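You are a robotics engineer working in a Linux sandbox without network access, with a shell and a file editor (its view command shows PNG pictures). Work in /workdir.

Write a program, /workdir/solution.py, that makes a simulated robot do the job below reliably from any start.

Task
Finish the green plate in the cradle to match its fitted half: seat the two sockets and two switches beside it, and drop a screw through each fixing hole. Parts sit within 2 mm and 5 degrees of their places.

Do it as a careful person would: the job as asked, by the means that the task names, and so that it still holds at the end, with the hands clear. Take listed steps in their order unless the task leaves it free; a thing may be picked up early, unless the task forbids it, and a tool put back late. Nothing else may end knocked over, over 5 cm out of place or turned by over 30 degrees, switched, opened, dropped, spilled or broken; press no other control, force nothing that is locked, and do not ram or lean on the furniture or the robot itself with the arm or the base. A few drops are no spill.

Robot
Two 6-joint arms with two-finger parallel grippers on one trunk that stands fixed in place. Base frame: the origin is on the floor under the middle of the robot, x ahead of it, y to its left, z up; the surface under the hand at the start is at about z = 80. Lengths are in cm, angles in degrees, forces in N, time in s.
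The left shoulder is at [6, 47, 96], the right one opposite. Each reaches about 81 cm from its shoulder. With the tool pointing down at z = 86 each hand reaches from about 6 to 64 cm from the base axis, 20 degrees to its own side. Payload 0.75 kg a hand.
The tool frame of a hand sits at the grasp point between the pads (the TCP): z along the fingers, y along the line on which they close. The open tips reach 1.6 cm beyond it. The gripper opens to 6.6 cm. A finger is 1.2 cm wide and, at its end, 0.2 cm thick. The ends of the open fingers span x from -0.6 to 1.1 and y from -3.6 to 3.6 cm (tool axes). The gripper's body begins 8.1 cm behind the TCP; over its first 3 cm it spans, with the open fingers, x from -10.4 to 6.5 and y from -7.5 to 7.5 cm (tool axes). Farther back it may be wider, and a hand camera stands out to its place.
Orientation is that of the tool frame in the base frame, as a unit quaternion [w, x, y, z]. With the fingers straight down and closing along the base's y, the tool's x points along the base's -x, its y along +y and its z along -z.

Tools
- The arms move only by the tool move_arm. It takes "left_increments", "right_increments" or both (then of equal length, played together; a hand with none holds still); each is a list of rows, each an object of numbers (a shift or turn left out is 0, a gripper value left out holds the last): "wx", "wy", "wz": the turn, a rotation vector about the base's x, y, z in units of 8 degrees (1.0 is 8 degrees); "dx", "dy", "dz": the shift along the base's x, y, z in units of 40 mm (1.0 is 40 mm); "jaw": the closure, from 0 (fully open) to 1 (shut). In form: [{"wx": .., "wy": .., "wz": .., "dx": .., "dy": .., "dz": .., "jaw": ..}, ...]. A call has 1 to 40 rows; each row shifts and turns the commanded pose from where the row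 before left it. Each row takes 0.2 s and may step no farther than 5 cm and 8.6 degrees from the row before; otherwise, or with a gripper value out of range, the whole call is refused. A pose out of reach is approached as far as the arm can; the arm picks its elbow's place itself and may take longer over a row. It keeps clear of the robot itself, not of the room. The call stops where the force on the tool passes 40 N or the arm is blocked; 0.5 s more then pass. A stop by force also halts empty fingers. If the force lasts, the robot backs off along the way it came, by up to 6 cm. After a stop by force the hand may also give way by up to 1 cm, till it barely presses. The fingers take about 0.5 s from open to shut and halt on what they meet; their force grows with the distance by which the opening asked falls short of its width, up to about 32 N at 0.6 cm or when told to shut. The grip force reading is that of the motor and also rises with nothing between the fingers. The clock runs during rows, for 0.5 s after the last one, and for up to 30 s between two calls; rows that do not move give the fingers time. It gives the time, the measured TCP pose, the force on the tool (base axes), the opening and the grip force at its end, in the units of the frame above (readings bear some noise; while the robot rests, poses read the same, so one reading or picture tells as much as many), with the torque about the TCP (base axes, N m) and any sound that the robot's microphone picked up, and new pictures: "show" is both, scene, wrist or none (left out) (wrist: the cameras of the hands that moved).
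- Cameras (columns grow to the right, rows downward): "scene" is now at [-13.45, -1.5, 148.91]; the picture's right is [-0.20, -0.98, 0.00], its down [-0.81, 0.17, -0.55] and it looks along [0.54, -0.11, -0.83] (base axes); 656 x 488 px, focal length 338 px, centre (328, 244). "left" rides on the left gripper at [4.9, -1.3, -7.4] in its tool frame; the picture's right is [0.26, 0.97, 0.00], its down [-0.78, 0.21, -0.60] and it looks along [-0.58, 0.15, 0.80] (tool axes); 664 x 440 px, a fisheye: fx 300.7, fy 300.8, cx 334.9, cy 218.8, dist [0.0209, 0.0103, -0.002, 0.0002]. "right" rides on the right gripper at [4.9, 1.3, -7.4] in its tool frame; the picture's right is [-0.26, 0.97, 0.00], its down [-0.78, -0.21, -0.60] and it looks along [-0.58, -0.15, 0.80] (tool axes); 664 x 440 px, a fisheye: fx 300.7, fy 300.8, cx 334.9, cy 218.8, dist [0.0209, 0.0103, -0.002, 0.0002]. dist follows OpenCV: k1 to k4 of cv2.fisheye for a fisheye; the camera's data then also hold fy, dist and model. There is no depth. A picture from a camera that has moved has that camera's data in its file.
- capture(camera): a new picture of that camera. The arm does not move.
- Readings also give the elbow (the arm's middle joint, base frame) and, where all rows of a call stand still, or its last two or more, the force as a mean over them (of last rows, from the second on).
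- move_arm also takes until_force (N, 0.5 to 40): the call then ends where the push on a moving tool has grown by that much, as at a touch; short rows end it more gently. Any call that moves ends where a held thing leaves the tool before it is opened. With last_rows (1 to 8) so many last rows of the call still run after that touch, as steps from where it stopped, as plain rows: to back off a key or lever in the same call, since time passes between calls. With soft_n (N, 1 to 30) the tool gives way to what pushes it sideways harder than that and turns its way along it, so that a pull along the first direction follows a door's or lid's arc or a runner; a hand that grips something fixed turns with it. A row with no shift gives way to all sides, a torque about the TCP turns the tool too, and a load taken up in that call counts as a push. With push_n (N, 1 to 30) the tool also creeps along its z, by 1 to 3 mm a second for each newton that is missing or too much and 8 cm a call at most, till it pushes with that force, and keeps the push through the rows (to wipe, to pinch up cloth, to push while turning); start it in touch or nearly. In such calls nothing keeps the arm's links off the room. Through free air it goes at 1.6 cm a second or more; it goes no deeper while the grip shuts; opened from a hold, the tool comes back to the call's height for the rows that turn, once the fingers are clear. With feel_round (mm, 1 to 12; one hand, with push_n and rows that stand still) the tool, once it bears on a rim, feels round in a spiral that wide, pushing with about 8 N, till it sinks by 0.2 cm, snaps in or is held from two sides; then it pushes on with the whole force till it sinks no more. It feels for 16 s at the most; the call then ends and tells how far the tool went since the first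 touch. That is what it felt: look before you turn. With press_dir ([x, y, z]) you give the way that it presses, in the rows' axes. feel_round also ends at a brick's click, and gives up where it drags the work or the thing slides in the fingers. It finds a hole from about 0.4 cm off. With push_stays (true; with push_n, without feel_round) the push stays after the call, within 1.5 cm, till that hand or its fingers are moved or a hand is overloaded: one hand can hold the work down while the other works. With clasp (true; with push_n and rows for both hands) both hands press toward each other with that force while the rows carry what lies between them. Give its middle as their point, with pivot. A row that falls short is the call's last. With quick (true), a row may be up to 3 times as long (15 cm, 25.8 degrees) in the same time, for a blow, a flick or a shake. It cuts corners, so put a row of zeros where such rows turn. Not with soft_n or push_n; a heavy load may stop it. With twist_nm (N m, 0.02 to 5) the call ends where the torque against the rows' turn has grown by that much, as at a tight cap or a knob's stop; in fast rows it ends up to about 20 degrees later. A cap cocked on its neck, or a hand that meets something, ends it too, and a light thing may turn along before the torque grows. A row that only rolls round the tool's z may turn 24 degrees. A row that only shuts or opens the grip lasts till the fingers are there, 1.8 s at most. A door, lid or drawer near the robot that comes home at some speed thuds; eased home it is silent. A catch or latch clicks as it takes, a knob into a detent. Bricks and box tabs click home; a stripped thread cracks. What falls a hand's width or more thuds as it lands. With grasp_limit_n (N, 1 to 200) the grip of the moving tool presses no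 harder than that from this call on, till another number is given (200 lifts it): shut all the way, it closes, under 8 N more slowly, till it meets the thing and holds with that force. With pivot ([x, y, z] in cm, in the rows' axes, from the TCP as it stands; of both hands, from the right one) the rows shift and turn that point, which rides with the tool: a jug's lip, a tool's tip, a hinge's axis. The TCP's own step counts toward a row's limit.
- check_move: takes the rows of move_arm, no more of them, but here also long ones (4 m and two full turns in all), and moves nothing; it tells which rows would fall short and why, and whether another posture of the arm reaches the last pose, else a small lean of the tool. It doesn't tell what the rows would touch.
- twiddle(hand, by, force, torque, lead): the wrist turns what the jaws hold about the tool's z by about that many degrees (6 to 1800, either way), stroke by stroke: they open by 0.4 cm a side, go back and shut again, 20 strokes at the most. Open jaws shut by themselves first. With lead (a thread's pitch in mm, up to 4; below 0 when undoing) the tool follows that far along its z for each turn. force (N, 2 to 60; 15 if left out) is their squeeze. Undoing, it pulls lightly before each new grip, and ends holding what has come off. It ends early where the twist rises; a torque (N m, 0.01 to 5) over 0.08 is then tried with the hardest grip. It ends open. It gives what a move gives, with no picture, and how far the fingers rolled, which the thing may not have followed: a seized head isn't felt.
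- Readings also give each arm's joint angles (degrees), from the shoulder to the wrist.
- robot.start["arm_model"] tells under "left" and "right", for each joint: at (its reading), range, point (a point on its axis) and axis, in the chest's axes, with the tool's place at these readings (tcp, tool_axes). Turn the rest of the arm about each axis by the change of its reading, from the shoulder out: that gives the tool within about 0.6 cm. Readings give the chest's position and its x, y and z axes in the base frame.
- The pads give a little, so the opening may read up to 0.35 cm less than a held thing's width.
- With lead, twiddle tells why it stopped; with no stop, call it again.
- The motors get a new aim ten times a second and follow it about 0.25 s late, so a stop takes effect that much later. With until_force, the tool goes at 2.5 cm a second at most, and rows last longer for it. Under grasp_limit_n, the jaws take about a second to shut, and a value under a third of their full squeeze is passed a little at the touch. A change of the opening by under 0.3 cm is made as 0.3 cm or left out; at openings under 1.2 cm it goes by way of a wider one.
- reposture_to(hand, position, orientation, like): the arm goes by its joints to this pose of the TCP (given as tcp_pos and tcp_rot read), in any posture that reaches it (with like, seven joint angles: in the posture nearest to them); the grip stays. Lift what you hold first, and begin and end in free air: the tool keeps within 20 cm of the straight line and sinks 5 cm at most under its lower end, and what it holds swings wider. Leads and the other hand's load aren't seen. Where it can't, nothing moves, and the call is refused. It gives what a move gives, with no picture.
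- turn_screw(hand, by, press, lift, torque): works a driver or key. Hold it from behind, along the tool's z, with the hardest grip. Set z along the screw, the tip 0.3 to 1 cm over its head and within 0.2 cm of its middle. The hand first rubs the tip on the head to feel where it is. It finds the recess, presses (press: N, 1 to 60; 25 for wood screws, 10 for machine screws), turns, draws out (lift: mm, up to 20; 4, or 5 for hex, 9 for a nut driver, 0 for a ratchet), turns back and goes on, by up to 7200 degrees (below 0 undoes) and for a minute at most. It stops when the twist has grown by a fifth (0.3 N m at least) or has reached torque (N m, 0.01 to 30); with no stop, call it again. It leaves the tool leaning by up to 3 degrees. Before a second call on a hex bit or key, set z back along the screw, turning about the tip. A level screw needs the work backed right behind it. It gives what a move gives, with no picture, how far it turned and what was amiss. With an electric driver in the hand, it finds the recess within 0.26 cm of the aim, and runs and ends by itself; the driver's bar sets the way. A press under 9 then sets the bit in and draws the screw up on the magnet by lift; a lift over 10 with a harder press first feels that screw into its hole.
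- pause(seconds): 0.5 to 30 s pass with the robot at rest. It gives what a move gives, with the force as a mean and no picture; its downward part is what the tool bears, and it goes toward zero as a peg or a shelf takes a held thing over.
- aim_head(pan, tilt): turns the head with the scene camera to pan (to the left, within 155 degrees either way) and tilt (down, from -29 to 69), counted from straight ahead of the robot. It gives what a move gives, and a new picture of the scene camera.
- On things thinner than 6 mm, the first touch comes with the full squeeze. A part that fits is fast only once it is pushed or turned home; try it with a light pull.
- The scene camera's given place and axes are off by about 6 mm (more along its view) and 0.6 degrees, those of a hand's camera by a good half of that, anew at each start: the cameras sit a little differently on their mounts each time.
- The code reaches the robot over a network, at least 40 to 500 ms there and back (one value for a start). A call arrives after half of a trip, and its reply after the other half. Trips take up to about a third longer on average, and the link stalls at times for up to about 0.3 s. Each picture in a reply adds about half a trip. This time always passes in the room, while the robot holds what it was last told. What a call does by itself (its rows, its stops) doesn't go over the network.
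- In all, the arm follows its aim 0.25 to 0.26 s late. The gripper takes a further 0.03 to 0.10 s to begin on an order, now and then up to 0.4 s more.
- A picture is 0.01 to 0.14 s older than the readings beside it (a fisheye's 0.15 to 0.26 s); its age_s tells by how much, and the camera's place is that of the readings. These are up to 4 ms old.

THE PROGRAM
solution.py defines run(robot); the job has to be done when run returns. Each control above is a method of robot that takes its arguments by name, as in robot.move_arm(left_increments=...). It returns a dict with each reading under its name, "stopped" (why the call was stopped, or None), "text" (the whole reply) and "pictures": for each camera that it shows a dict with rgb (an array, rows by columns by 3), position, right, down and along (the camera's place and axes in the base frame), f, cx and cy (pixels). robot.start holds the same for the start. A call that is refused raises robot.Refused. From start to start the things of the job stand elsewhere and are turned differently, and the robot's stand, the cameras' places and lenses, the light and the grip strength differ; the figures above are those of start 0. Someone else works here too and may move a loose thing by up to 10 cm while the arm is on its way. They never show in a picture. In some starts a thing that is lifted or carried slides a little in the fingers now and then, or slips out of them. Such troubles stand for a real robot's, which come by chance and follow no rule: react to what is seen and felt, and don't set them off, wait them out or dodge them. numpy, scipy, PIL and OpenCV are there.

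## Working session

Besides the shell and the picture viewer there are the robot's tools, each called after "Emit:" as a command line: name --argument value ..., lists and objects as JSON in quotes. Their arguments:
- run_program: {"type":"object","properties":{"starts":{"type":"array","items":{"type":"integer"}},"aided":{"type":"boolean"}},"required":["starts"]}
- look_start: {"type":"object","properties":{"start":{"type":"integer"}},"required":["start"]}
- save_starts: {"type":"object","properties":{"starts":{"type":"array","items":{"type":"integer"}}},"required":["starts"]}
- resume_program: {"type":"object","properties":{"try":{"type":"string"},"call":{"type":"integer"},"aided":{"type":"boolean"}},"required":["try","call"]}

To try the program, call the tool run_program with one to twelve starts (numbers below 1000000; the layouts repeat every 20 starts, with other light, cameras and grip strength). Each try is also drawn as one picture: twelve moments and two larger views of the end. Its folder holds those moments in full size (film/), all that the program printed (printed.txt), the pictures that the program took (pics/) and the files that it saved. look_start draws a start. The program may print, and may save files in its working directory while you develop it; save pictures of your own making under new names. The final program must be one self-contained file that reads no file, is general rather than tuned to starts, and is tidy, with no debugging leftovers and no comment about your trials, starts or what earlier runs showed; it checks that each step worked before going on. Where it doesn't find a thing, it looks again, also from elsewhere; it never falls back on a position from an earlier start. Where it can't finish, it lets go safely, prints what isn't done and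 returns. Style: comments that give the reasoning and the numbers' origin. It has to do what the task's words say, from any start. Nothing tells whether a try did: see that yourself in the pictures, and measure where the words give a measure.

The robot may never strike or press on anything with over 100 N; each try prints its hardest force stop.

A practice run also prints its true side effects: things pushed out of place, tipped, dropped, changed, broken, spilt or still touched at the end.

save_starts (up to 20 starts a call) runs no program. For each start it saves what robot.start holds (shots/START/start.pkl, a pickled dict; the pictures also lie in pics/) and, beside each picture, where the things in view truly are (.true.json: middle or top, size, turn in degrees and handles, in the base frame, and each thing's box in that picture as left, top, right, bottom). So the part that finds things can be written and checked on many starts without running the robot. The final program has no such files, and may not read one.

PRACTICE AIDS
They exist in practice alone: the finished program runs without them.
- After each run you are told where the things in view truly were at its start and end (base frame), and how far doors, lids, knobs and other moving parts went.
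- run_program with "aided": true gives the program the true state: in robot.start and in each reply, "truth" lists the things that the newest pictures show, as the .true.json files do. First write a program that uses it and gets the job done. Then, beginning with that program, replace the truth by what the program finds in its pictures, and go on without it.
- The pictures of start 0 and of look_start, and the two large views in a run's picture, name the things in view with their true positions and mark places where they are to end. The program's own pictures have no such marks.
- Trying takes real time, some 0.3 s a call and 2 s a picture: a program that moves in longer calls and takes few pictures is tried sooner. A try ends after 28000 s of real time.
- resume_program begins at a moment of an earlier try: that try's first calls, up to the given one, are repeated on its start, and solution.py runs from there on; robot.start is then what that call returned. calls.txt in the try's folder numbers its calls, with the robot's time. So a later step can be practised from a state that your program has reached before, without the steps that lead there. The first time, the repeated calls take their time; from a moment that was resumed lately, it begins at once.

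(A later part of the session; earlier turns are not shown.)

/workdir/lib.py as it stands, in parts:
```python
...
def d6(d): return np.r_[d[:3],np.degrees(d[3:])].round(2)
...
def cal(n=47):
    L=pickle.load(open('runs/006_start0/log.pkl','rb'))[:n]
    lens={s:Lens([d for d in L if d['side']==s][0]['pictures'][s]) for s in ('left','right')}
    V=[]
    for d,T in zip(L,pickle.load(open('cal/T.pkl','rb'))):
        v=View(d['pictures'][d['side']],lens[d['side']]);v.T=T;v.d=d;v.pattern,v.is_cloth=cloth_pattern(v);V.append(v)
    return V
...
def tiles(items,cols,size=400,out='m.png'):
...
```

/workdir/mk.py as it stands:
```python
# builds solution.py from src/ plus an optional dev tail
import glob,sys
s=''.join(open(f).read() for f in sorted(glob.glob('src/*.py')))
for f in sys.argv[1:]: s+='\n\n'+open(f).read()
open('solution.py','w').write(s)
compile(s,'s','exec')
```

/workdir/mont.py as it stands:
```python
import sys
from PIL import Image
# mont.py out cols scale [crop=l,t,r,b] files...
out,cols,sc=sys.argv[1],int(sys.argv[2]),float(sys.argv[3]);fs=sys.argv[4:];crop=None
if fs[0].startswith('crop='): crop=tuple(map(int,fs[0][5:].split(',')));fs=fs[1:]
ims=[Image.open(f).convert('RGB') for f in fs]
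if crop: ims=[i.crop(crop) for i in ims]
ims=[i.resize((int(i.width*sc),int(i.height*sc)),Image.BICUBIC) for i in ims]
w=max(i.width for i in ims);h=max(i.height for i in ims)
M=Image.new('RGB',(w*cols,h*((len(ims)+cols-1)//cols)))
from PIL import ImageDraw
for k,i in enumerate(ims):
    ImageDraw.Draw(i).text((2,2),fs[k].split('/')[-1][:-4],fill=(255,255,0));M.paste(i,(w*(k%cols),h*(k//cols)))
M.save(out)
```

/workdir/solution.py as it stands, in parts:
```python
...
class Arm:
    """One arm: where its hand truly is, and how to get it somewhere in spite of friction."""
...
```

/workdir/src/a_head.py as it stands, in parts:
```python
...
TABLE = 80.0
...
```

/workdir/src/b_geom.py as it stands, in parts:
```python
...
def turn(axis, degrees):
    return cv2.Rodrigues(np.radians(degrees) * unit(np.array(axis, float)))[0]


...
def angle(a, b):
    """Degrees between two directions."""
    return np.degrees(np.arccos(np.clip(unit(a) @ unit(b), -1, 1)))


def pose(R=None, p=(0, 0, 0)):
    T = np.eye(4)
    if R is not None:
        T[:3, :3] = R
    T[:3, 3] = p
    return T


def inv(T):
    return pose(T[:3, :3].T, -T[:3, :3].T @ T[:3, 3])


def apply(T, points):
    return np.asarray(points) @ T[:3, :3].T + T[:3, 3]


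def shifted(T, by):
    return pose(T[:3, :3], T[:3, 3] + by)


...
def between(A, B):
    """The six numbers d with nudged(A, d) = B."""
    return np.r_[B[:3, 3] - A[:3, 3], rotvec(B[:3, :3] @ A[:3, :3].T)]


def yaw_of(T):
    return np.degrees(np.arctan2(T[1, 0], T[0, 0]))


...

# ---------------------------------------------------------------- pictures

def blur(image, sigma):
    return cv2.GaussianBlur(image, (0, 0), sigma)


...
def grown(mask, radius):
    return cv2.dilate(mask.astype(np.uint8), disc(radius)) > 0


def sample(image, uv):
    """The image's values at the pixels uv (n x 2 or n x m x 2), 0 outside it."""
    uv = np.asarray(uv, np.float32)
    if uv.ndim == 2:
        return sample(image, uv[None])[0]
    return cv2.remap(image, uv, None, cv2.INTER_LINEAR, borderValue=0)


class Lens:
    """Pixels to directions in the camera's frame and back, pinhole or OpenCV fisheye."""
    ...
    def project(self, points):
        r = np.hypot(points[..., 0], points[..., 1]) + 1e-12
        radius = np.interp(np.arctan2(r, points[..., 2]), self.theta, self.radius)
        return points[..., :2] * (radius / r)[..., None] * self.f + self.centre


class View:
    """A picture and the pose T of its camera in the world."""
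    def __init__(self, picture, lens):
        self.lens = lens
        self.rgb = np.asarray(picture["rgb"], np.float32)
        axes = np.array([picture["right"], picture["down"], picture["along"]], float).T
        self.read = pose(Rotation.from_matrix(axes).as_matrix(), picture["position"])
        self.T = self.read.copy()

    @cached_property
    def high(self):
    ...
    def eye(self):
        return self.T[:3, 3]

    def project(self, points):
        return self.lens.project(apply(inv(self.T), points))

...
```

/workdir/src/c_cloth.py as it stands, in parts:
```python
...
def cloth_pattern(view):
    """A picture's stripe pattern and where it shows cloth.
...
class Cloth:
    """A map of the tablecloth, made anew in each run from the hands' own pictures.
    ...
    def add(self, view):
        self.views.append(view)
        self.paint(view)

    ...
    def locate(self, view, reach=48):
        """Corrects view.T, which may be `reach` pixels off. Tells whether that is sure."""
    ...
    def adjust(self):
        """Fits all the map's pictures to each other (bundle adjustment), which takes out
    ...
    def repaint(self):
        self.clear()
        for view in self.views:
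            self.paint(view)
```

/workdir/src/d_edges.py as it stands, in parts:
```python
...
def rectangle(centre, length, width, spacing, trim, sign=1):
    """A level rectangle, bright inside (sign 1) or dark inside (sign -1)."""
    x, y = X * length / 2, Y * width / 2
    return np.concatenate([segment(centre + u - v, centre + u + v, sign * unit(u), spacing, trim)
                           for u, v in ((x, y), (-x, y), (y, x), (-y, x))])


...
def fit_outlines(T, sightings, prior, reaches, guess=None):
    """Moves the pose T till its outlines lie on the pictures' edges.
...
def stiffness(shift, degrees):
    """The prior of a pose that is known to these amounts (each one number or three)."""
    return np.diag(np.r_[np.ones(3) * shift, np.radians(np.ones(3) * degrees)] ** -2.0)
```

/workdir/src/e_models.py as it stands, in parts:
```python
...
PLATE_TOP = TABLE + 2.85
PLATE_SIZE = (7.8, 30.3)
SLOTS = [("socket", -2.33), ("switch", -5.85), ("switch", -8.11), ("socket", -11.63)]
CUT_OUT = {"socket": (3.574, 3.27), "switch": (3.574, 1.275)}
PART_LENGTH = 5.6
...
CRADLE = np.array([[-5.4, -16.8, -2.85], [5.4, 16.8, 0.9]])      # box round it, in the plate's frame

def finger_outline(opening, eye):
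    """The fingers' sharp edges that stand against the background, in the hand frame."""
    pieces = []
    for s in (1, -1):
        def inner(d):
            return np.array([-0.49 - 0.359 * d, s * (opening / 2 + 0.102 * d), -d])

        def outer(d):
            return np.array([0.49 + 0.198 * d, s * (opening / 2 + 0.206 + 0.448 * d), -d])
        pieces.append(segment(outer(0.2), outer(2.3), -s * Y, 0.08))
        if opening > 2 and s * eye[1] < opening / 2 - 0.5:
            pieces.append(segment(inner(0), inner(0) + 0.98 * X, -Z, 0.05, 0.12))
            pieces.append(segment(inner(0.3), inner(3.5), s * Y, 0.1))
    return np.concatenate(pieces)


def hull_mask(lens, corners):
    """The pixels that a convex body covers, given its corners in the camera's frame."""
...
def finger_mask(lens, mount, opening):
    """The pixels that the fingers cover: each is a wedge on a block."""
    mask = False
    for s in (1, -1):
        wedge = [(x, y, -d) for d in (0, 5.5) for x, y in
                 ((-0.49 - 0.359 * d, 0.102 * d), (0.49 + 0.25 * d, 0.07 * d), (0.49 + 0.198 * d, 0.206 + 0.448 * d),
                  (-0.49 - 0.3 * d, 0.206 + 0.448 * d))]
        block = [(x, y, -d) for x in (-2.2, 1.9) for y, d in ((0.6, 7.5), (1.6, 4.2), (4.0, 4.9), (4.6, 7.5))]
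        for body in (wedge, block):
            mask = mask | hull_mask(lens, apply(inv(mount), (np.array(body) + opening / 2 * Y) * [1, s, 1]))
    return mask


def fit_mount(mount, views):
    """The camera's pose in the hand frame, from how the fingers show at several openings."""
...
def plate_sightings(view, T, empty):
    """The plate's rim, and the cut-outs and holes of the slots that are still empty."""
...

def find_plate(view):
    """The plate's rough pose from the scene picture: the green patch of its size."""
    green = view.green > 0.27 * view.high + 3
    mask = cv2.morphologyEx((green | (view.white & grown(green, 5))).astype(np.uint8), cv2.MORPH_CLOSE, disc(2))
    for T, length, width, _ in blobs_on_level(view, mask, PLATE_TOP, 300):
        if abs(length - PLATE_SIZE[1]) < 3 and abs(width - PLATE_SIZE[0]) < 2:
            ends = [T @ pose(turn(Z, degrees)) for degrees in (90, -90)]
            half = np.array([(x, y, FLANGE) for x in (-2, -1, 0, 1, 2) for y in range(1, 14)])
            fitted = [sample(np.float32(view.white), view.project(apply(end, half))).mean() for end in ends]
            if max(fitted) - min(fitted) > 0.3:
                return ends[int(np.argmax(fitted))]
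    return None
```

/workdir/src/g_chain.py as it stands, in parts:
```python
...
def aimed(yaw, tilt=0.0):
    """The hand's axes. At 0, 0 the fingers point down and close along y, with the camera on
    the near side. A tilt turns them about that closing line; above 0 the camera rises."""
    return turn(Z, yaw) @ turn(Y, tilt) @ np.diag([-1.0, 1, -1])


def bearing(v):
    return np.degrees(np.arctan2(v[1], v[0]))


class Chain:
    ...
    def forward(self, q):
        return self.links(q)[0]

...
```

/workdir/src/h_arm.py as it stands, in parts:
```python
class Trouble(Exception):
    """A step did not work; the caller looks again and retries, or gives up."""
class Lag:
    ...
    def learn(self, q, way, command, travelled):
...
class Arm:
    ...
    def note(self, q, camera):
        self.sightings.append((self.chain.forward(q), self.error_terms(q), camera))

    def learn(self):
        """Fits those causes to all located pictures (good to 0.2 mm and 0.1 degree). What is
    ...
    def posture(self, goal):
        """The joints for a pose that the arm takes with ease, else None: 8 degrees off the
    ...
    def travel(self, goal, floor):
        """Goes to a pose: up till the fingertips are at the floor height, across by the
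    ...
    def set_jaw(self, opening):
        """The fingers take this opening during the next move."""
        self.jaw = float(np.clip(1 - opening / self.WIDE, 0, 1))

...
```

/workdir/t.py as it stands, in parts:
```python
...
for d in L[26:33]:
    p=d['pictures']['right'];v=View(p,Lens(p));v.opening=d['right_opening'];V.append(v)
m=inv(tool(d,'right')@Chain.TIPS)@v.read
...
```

View /workdir/m.png

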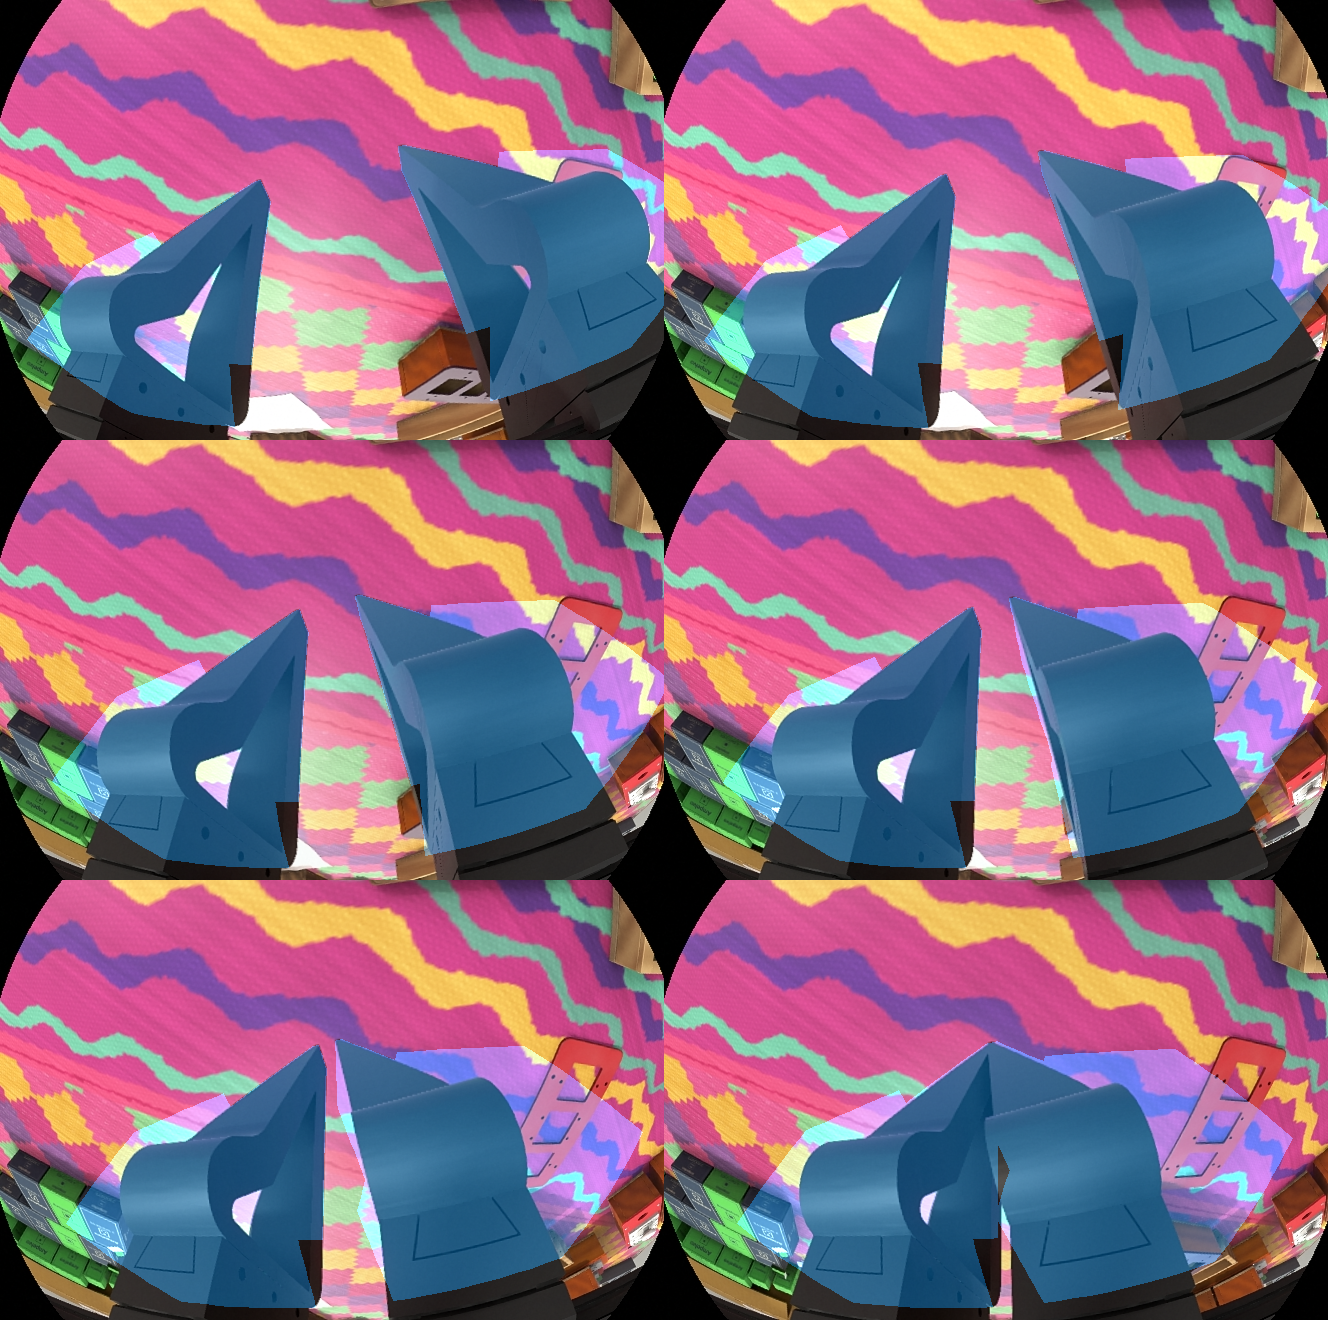

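```bash
cd /workdir && python3 - <<'E'
s=open('/workdir/src/e_models.py').read()
a=s.index("        wedge = [");b=s.index("        for body in (wedge")
s=s[:a]+'''        wedge = [(x, y, -d) for d in (0, 7.2) for x in (-0.49 - 0.359 * d, 0.49 + 0.198 * d)
                 for y in (0.102 * d, 0.206 + 0.448 * d)]
        block = [(x, y, -d) for x in (-1.8, 1.8) for y, d in ((0.6, 7.9), (1.6, 4.5), (3.5, 5.0), (4.0, 7.9))]
'''+s[b:]
s=s[:s.index("def find_plate")]
s+='''def grid_points(centre, half, cell, z):
    """A level grid of world points; its columns run along x and its rows along y."""
    steps = np.arange(-round(half / cell), round(half / cell) + 1) * cell
    x, y = np.meshgrid(centre[0] + steps, centre[1] + steps)
    return np.dstack([x, y, np.full(x.shape, z)])


def within(points, centre, length, width):
    return (np.abs(points[..., :2] - centre[:2]) < (length / 2, width / 2)).all(-1)


def find_shape(views, layers, stencil, size, centre, reach, z, yaws, cell):
    """Lays the pictures' layers out on the level z and slides and turns a stencil over them.
    Gives the best pose and its score, which is 1 for a full match."""
    points = grid_points(centre, reach + size, cell, z)
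    total, weight = 0, 1e-9
    for view in views:
        uv = view.project(points)
        seen = (sample(view.free, uv) * np.linalg.norm((points - view.eye) / 20, axis=-1) ** -4)[..., None]
        total = total + seen * sample(np.float32(np.dstack(layers(view))), uv)
        weight = weight + seen
    best = (None, -np.inf)
    for yaw in yaws:
        weights = np.float32(np.dstack(stencil(grid_points((0, 0), size, cell, 0) @ turn(Z, yaw))))
        scores = cv2.matchTemplate(np.float32(total / weight), weights, cv2.TM_CCORR) / weights.clip(0).sum()
        _, score, _, (u, v) = cv2.minMaxLoc(scores)
        if score > best[1]:
            best = pose(turn(Z, yaw), points[v + len(weights) // 2, u + len(weights) // 2]), score
    return best


def find_plate(views, centre, reach, yaws, cell):
    """The green plate, told from other green things by its size and its white half."""
    def layers(view):
        return view.green > 0.22 * view.high + 3, view.white

    def stencil(points):
        plate, fitted = within(points, 0 * Y, *PLATE_SIZE), within(points, 7 * Y, PART_LENGTH, 13.8)
        cut = np.any([within(points, y * Y, *CUT_OUT[kind]) for kind, y in SLOTS], 0)
        around = within(points, 0 * Y, *np.add(PLATE_SIZE, 3))
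        green = plate & ~fitted & ~cut
        return green - 0.5 * (around & ~green), fitted - 0.5 * (around & ~fitted)
    T, score = find_shape(views, layers, stencil, 17, centre, reach, PLATE_TOP, yaws, cell)
    print("plate", T[:3, 3].round(1), round(yaw_of(T)), round(score, 2))  #DEV
    return T if score > 0.5 else None


def find_block(views, plate, centre, reach, cell):
    """The wooden block that holds screws: a brown patch of its size with cloth all round."""
    def layers(view):
        r, g, b = cv2.split(blur(view.rgb, 0.7))
        return (r > 1.1 * g) & (r < 1.9 * g) & (g > 1.1 * b), view.magenta

    def stencil(points):
        top, around = (within(points, 0 * Y, *(2 * BLOCK[1, :2] + rim)) for rim in (0, 2))
        return top - 0.5 * (around & ~top), -1.0 * top
    T, score = find_shape(views, layers, stencil, 7, centre, reach, BLOCK_TOP, yaw_of(plate) + np.arange(-90, 90, 6), cell)
    print("block", (inv(plate) @ T)[:3, 3].round(2), round(yaw_of(inv(plate) @ T)), round(score, 2))  #DEV
    return T if score > 0.55 else None


def box_corners(T, box):
    return apply(T, [(x, y, z) for x in box[:, 0] for y in box[:, 1] for z in box[:, 2]])
'''
s=s.replace('''

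def finger_outline''','''BLOCK_TOP = TABLE + 1.8
BLOCK = np.array([[-2.7, -5.45, -1.8], [2.7, 5.45, 0]])


def finger_outline''',1)
open('/workdir/src/e_models.py','w').write(s)
s=open('/workdir/src/b_geom.py').read()
s=s.replace('''        self.T = self.read.copy()
''','''        self.T = self.read.copy()
        self.free = np.ones(self.rgb.shape[:2], np.float32)       # 0 where the hand hides the scene
''')
open('/workdir/src/b_geom.py','w').write(s)
E
cat > src/k_scene.py <<'E'


# ---------------------------------------------------------------- the workplace

class Workplace:
    """The arms, the cameras and what is known of the table."""
    HIGH = TABLE + 9.0           # a travel height well over all that stands in reach

    def __init__(self, robot):
        self.robot = robot
        self.left, self.right = Arm(robot, "left"), Arm(robot, "right")
        self.scene_lens = Lens(robot.start["pictures"]["scene"])
        self.cloth = Cloth()
        self.plate = self.block = None
        self.empty = list(SLOTS)

    def park(self, arm):
        """Takes a hand straight ahead of its shoulder, out of the other's way and the head's view."""
        arm.travel(pose(aimed(0), arm.chain.shoulder + (26, 0, 3)), self.HIGH)

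    def overview(self, target):
        """A picture from the head, turned to the target."""
        way = target - self.robot.start["pictures"]["scene"]["position"]
        reply = self.robot.aim_head(pan=float(bearing(way)), tilt=float(min(angle(way, Z) - 90, 68)))
        return View(reply["pictures"]["scene"], self.scene_lens)

    def picture(self, arm):
        view = View(self.robot.capture(camera=arm.side)["pictures"][arm.side], arm.lens)
        view.q, view.opening = arm.q, arm.opening
        view.T, view.read = arm.hand @ arm.mount, arm.chain.forward(arm.q) @ arm.mount
        view.free = np.float32(~grown(finger_mask(arm.lens, arm.mount, arm.opening), 3)
                               & (arm.lens.all_rays[..., 2] > 0.5))
        view.pattern, view.is_cloth = cloth_pattern(view)
        self.mask_fixtures(view)
        return view

    def mask_fixtures(self, view):
        """Wood looks like the yellow stripes, but stands higher and would mislead the map."""
        view.is_cloth *= view.free
        for T, box in ((self.plate, CRADLE), (self.block, BLOCK)):
            if T is not None:
                view.is_cloth *= ~grown(hull_mask(view.lens, box_corners(inv(view.T) @ T, box)), 6)

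    def look(self, arm, reach=24):
        """A picture with its camera's true pose, from which the arm learns its own."""
        view = self.picture(arm)
        view.located = self.cloth.locate(view, reach)
        if view.located:
            arm.note(view.q, view.T)
            arm.learn()
        return view

    def lookout(self, arm, target, distance, swing=0):
        """A hand pose whose camera has the target in the free part of its picture, as steeply
        from above as the arm's reach allows."""
        sight = turn(Y, -12) @ Z
        yaw = bearing(target - arm.chain.shoulder) + swing
        for tilt in (12, 24, 0, 36, -12, -24, -36):
            R = aimed(yaw, tilt)
            T = pose(R, target - R @ (distance * sight + arm.mount[:3, 3]))
            T[2, 3] = max(T[2, 3], PLATE_TOP + 3.5)
            if arm.posture(T) is not None:
                return T
        return None

    def survey(self):
        """Finds the plate and the block and maps the cloth round them. Gives the pictures."""
        for arm in (self.left, self.right):
            self.park(arm)
            view = View(self.robot.start["pictures"][arm.side], arm.lens)
            view.opening = self.robot.start[arm.side + "_opening"]
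            arm.mount = fit_mount(arm.mount, [view])
        for y in (-15, -45, 25):
            scene = self.overview(np.array([40, y, TABLE]))
            plate = find_plate([scene], (40, y), 35, np.arange(0, 360, 4), 0.4)
            if plate is not None:
                break
        else:
            raise Trouble("the green plate is not in view")

        # The path covers the plate, the strip before it and the screws beyond its empty end.
        arm, views = self.right, []
        path = [(-11, y) for y in (-14, -23, -33)] + [(-3, -38), (6, -35), (-3, -28), (6, -24), (-3, -19),
                                                      (6, -13), (0, -7), (-11, -4), (0, 3), (-11, 7)]
        for k, spot in enumerate(path):
            T = self.lookout(arm, apply(plate, (*spot, TABLE - PLATE_TOP)), 18)
            if T is None:
                continue
            arm.set_jaw((6.6, 5.5, 4.4)[k % 3])
            arm.travel(T, self.HIGH - 1)
            view = self.picture(arm)
            if not self.cloth.views or self.cloth.locate(view):
                self.cloth.add(view)
                if len(self.cloth.views) in (3, 6):
                    self.settle_map(arm)
            views.append(view)
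        arm.mount = fit_mount(arm.mount, views)
        views = list(self.cloth.views)
        print("located", len(views))  #DEV
        self.settle_map(arm)
        self.plate = find_plate(views, plate[:3, 3], 7, yaw_of(plate) + np.arange(-10, 11), 0.2)
        if self.plate is None:
            raise Trouble("the hand's camera does not find the plate")
        self.block = find_block(views, self.plate, apply(self.plate, -28 * Y), 14, 0.2)
        for view in views:
            self.mask_fixtures(view)
        self.settle_map(arm)
        if self.block is not None:
            self.block = find_block(views, self.plate, self.block[:3, 3], 2, 0.08)
        return views

    def settle_map(self, arm):
        """Fits the map's pictures together, and the arm's errors to them. Pictures alone leave
        the scale open: it comes from the plate, once that is found."""
        views = self.cloth.views
        self.cloth.adjust()
        if self.plate is not None:
            self.fit_plate(views, (10, 6, 3))
            ratios, weights = [], []
            for view in views:
                T, share, count = fit_outlines(self.plate, lambda T: plate_sightings(view, T, self.empty),
                                               stiffness(2, 0.02), (4, 2, 2))
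                ratios.append((view.eye[2] - T[2, 3] + PLATE_TOP - TABLE) / (view.eye[2] - TABLE))
                weights.append(1e-9 + (share > 0.6) * count ** 2 * np.linalg.norm(view.eye - apply(T, -6 * Y)) ** -8.0 * 20 ** 8)
            scale, middle = np.average(ratios, weights=weights), apply(self.plate, (TABLE - PLATE_TOP) * Z)
            print("scale", scale, np.round(ratios, 3), np.round(weights / np.sum(weights), 2))  #DEV
            for view in views:
                view.T = shifted(view.T, (scale - 1) * (view.eye - middle))
            self.fit_plate(views, (4, 2))
        self.cloth.repaint()
        arm.sightings = []
        for view in views:
            arm.note(view.q, view.T)
        arm.learn()

    def fit_plate(self, views, reaches):
        T, share, count = fit_outlines(self.plate, lambda T: [s for v in views for s in plate_sightings(v, T, self.empty)],
                                       stiffness((1, 1, 1e-4), (1e-3, 1e-3, 5)), reaches)
        print("fit plate", between(self.plate, T).round(3), round(share, 2), count)  #DEV
        if share > 0.4:
            self.plate = T
        return share > 0.4
E
cat > dev/rec.py <<'E'
import pickle, time, traceback
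np.set_printoptions(precision=3,suppress=True,linewidth=200)
class Recorder:
    def __init__(s,robot):
        s.r=robot;s.start=robot.start;s.Refused=robot.Refused;s.log=[('start',{},s.slim(robot.start))];s.truth=robot.start.get('truth',[]);s.n=0
    def slim(s,r):
        r=dict(r);r['pictures']={k:{**p,'rgb':cv2.imencode('.png',np.asarray(p['rgb'],np.uint8),[cv2.IMWRITE_PNG_COMPRESSION,1])[1]} for k,p in r.get('pictures',{}).items()};return r
    def __getattr__(s,name):
        def f(**kw):
            r=getattr(s.r,name)(**kw);s.n+=1;s.log.append((name,kw,s.slim(r)));s.truth=r.get('truth',[]);return r
        return f
def run(robot):
    if hasattr(robot,'replaying'): return main(robot)
    R=Recorder(robot);t=time.process_time()
    try: main(R)
    except Exception: traceback.print_exc()
    finally: pickle.dump(R.log,open('rec.pkl','wb'));print('cpu',round(time.process_time()-t))
E
cat > dev/t_survey.py <<'E'
def main(robot):
    W=Workplace(robot);W.survey()
E
cat >> lib.py <<'E'
class Done(BaseException): pass
class Replay:
    replaying=True
    class Refused(Exception): pass
    def __init__(s,d):
        s.log=pickle.load(open(glob.glob(f'/workdir/runs/{d}*/rec.pkl')[0],'rb'));s.n=0;s.start=s.get(0);s.truth=s.start.get('truth',[])
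    def get(s,n):
        r=dict(s.log[n][2]);r['pictures']={k:{**p,'rgb':cv2.imdecode(p['rgb'],1)} for k,p in r['pictures'].items()};return r
    def __getattr__(s,name):
        def f(**kw):
            s.n+=1
            if s.n>=len(s.log) or s.log[s.n][0]!=name: raise Done(f'{s.n} {name}')
            r=s.get(s.n);s.truth=r.get('truth',[]);return r
        return f
E
sed -i "s/if hasattr(robot,'replaying')/if type(robot).__name__=='Replay'/" dev/rec.py
python3 mk.py dev/rec.py dev/t_survey.py
```

```text
(no output)
```

Emit:
run_program --starts '[1]' --aided true

```text
start 1: the program ran to its end; ended at 66 s after 29 calls; force stops 0; side effects: none; picture: runs/011_start1/film.png
truly, at the start (base frame, cm): six amp socket middle [55.8, 3.3, 81.0], turned -116.0 degrees; fixing screw middle [31.6, -38.4, 80.8], turned 172.0 degrees; fixing screw middle [29.1, -42.0, 80.9], turned 72.0 degrees; piano switch middle [24.7, 18.3, 81.2], turned -94.0 degrees; fixing screw middle [23.7, -46.0, 80.9], turned 114.0 degrees; fixing screw middle [29.2, -36.5, 80.9], turned -85.0 degrees; piano switch middle [39.8, 10.5, 81.2], turned 72.0 degrees; fixing screw middle [36.3, -37.3, 81.7], turned -90.0 degrees; fixing screw middle [36.3, -40.1, 81.7], turned -90.0 degrees; six amp socket middle [27.3, 8.7, 81.0], turned 172.0 degrees; fixing screw middle [36.3, -42.9, 81.7], turned -90.0 degrees; fixing screw middle [39.8, -44.6, 80.2], turned 105.0 degrees; half-fitted plate middle [37.8, -15.0, 82.4], turned -90.0 degrees
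truly, at the end (base frame, cm): six amp socket middle [55.8, 3.3, 81.0], turned -116.0 degrees; fixing screw middle [31.6, -38.4, 80.8], turned 172.0 degrees; piano switch middle [24.7, 18.3, 81.2], turned -94.0 degrees; fixing screw middle [29.2, -36.5, 80.9], turned -85.0 degrees; piano switch middle [39.8, 10.5, 81.2], turned 72.0 degrees; fixing screw middle [36.3, -37.3, 81.7], turned -90.0 degrees; fixing screw middle [36.3, -40.1, 81.7], turned -90.0 degrees; six amp socket middle [27.3, 8.7, 81.0], turned 172.0 degrees; fixing screw middle [36.3, -42.9, 81.7], turned -90.0 degrees; fixing screw middle [39.8, -44.6, 80.2], turned 105.0 degrees; half-fitted plate middle [37.8, -15.0, 82.4], turned -90.0 degrees; cover plate middle [56.8, -33.4, 80.1], turned 164.0 degrees
truly, parts that move: fan regulator knob turns from 0 (shut) to 240 (open) degrees: 0 at the start, 0 to 0 on the way, 0 at the end; red fan regulator board second rocker turns from -8 (shut) to 8 (open) degrees: -8 at the start, -8 to -8 on the way, -8 at the end
mount 0.9451219512195121 [ 0.157  0.136  0.164  0.    -0.001  0.   ]
mount 0.8597560975609756 [-0.105  0.098  0.157 -0.001 -0.     0.003]
plate [ 39.2 -16.2  82.8] 0 0.77
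mount 0.900562851782364 [ 0.003  0.017  0.012  0.001 -0.002  0.002]
located 11
plate [ 38.  -15.2  82.8] -1 0.88
block [ -2.82 -26.65  -1.05] 0 0.89
fit plate [ 0.067 -0.057  0.    -0.    -0.     0.009] 0.85 2373
scale 0.9960362120779852 [0.996 1.    1.    1.    0.984 0.997 0.988 0.997 0.994 0.996 0.995] [0.08 0.   0.   0.   0.   0.01 0.03 0.59 0.16 0.09 0.05]
fit plate [-0.002  0.03   0.    -0.    -0.    -0.   ] 0.92 2568
block [ -3.03 -26.44  -1.05] 0 0.89
cpu 11
```

```bash
cd /workdir; python3 mont.py m.png 3 0.75 runs/011_start1/pics/0[01][0-9]_right.png; ls runs/011_start1/pics/*.png | wc -l
```

```text
17
```

View /workdir/m.png

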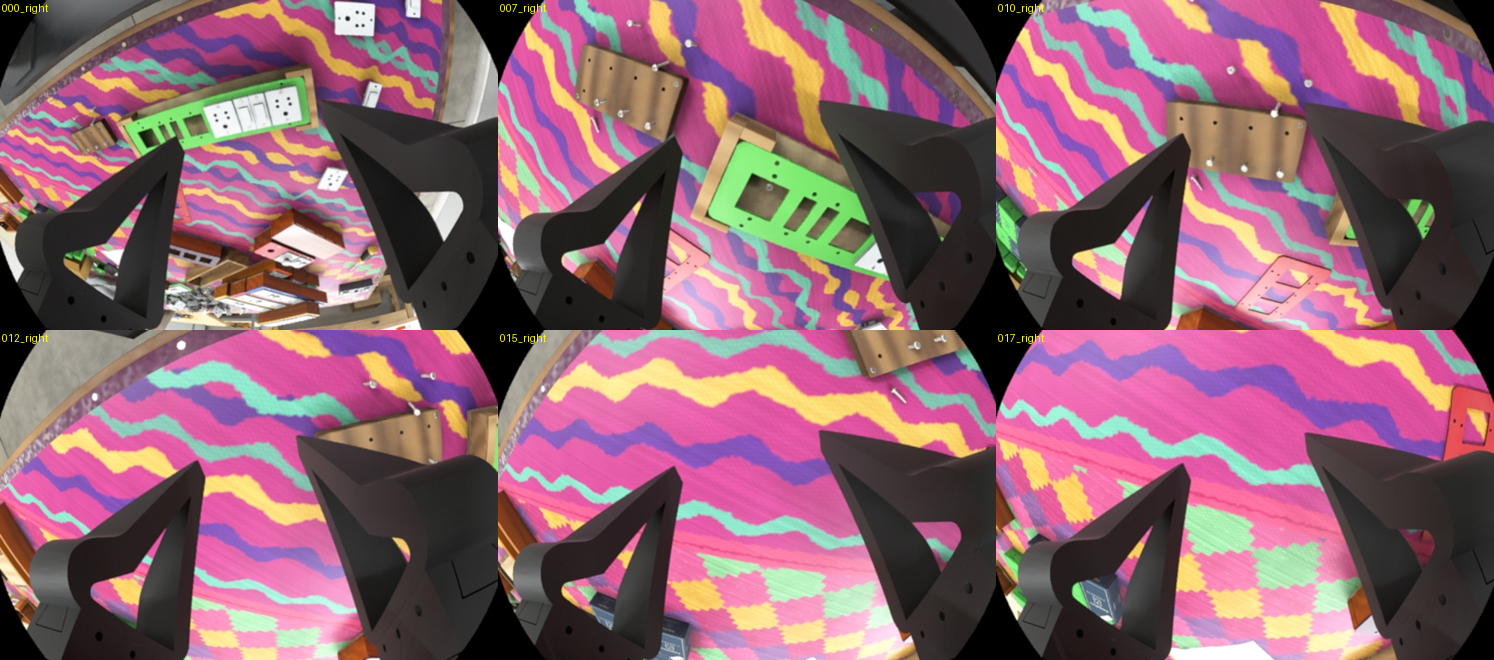

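```bash
cd /workdir && cat > t.py <<'E'
from lib import *
R=Replay(sys.argv[1]);W=Workplace(R)
ol=Cloth.locate
def loc(s,v,reach=48):
    g=v.T;t=time.time();r=ol(s,v,reach);print('  loc',R.n,r,getattr(v,'blocks',None),np.round([getattr(v,'share',0),getattr(v,'doubt',0),time.time()-t],3),d6(between(g,v.T)));return r
Cloth.locate=loc
of=Arm.follow
def fo(s,path,free=True):
    of(s,path,free);print('  move',R.n,len(path),d6(between(s.chain.forward(path[-1]),s.chain.forward(s.q))))
Arm.follow=fo
V=W.survey()
a=W.right
for read,terms,cam in a.sightings: print(d6(between(read,cam@inv(a.mount))),d6(between(read,cam@inv(a.mount))-terms@a.errors))
E
python3 t.py 011
```

```text
  move 1 22 [-0.11  0.06  0.4  -0.91  0.09 -0.22]
mount 0.9451219512195121 [ 0.157  0.136  0.164  0.    -0.001  0.   ]
  move 2 24 [-0.29 -0.05  0.59  1.22  0.32  0.24]
mount 0.8597560975609756 [-0.105  0.098  0.157 -0.001 -0.     0.003]
plate [ 39.2 -16.2  82.8] 0 0.77
  move 4 16 [-0.01 -0.1  -0.15 -0.53  0.79 -0.33]
  move 6 12 [-0.03  0.01 -0.02 -0.13 -0.09  0.13]
  loc 7 True 46 [0.582 0.034 0.077] [-0.67 -0.03 -0.83 -0.16 -0.35  0.47]
  move 8 13 [-0.09  0.08  0.07  0.29 -0.54 -0.09]
  loc 9 False 50 [0.526 0.058 0.082] [0. 0. 0. 0. 0. 0.]
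  move 10 12 [-0.17  0.01 -0.11  0.13 -0.35 -0.11]
  loc 11 False 39 [0.464 0.119 0.077] [0. 0. 0. 0. 0. 0.]
  move 12 12 [-0.    0.02 -0.13 -0.09  0.19 -0.49]
  loc 13 True 31 [0.554 0.173 0.069] [-3.06  1.55 -1.69 -2.91 -1.14 -2.32]
  move 14 13 [ 0.06  0.04 -0.24 -0.02  0.31 -0.18]
  loc 15 True 98 [0.916 0.025 0.087] [ 0.01  0.02  0.01 -0.15 -0.11 -0.06]
  move 16 12 [-0.09  0.02 -0.02 -0.04  0.3  -0.09]
  loc 17 True 115 [0.95  0.028 0.088] [-0.05  0.03 -0.04 -0.13  0.11 -0.04]
  move 18 12 [-0.04 -0.18 -0.02 -0.02  0.43  0.08]
  loc 19 True 120 [0.96  0.019 0.089] [-0.04  0.04 -0.03 -0.14 -0.1  -0.08]
  move 20 13 [-0.11  0.12 -0.05 -0.09  0.4  -0.29]
  loc 21 True 114 [0.966 0.026 0.078] [ 0.05  0.03  0.05 -0.07  0.12 -0.  ]
  move 22 12 [ 0.03 -0.08 -0.19 -0.15  0.39 -0.04]
  loc 23 True 98 [0.961 0.028 0.08 ] [ 0.01  0.02 -0.05 -0.09  0.06  0.05]
  move 24 13 [-0.03 -0.11 -0.02 -0.07  0.57  0.08]
  loc 25 True 79 [0.952 0.027 0.078] [ 0.01  0.01 -0.07 -0.15  0.14  0.01]
  move 26 13 [ 0.13 -0.1  -0.02  0.05  0.23 -0.1 ]
  loc 27 True 79 [0.919 0.031 0.07 ] [ 0.03  0.07 -0.07 -0.16  0.02 -0.02]
  move 28 13 [-0.07 -0.11 -0.32 -0.28  0.63 -0.24]
  loc 29 True 67 [0.918 0.029 0.066] [ 0.03  0.07 -0.14 -0.25  0.15 -0.03]
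mount 0.900562851782364 [ 0.003  0.017  0.012  0.001 -0.002  0.002]
located 11
plate [ 38.  -15.2  82.8] -1 0.88
block [ -2.82 -26.65  -1.05] 0 0.89
fit plate [ 0.067 -0.057  0.    -0.    -0.     0.009] 0.85 2373
scale 0.9960362120779852 [0.996 1.    1.    1.    0.984 0.997 0.988 0.997 0.994 0.996 0.995] [0.08 0.   0.   0.   0.   0.01 0.03 0.59 0.16 0.09 0.05]
fit plate [-0.002  0.03   0.    -0.    -0.    -0.   ] 0.92 2568
block [ -3.03 -26.44  -1.05] 0 0.89
[ 0.5  -0.33  0.01 -2.68 -2.01  1.23] [ 0.02  0.01  0.03  0.    0.03 -0.  ]
[ 0.23 -0.52  0.03 -3.05 -1.22  1.4 ] [-0.02 -0.   -0.01 -0.04 -0.03  0.06]
[-0.18 -0.6   0.05 -3.38  0.28  0.77] [ 0.01  0.   -0.01  0.05  0.09  0.01]
[-0.03 -0.6  -0.01 -3.3  -0.41  1.21] [ 0.01 -0.   -0.   -0.04 -0.03  0.  ]
[-0.   -0.58 -0.05 -3.44 -0.52  0.71] [-0.02 -0.02  0.    0.04  0.1  -0.01]
[ 0.21 -0.51 -0.06 -3.18 -1.31  1.07] [ 0.    0.01 -0.    0.01 -0.1  -0.02]
[ 0.24 -0.46 -0.08 -3.41 -1.47  0.44] [ 0.01  0.01  0.05 -0.04 -0.01 -0.02]
[ 0.39 -0.37 -0.17 -3.06 -2.07  0.64] [-0.    0.01 -0.01 -0.02 -0.05  0.01]
[ 0.57 -0.21 -0.19 -2.41 -2.55  0.97] [-0.01 -0.01 -0.01  0.    0.03  0.01]
[ 0.49 -0.27 -0.25 -2.76 -2.61  0.  ] [ 0.01 -0.02 -0.    0.06 -0.03 -0.01]
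[ 0.63 -0.06 -0.32 -2.15 -3.02  0.38] [-0.01  0.01 -0.01 -0.    0.05 -0.03]
```

```bash
cd /workdir && cat > t.py <<'E'
from lib import *
V=cal()
it=[]
def wire(T,w):
    o=[rectangle(z*Z,5.6,w,.4,0)[:,0] for z in (0,-.5)]
    b=[rectangle(z*Z,3.4,w-1.1 if w<3 else 3.1,.3,0)[:,0] for z in (-1.5,)]
    return apply(T,np.concatenate(o)),apply(T,np.concatenate(b))
for i in range(36,47):
    v=V[i]
    c=[t for t in v.d['truth'] if t['name'] in('piano switch','six amp socket')]
    t=min(c,key=lambda t:np.linalg.norm(v.project(np.array([t['centre']]))[0]-[330,170])+10*np.linalg.norm(v.eye-t['centre']))
    T=pose(turn(Z,t['yaw']+90),(*t['centre'][:2],82.05));a,b=wire(T,t['size'][0])
    it.append((255*(v.rgb/255)**.7,v.project(T[None,:3,3]-.7*Z)[0],1200/np.linalg.norm(v.eye-T[:3,3]),f"{i} {t['yaw']}",v.project(a)[::3],v.project(b)[::2]))
tiles(it,4,400)
E
python3 t.py
```

```text
(no output)
```

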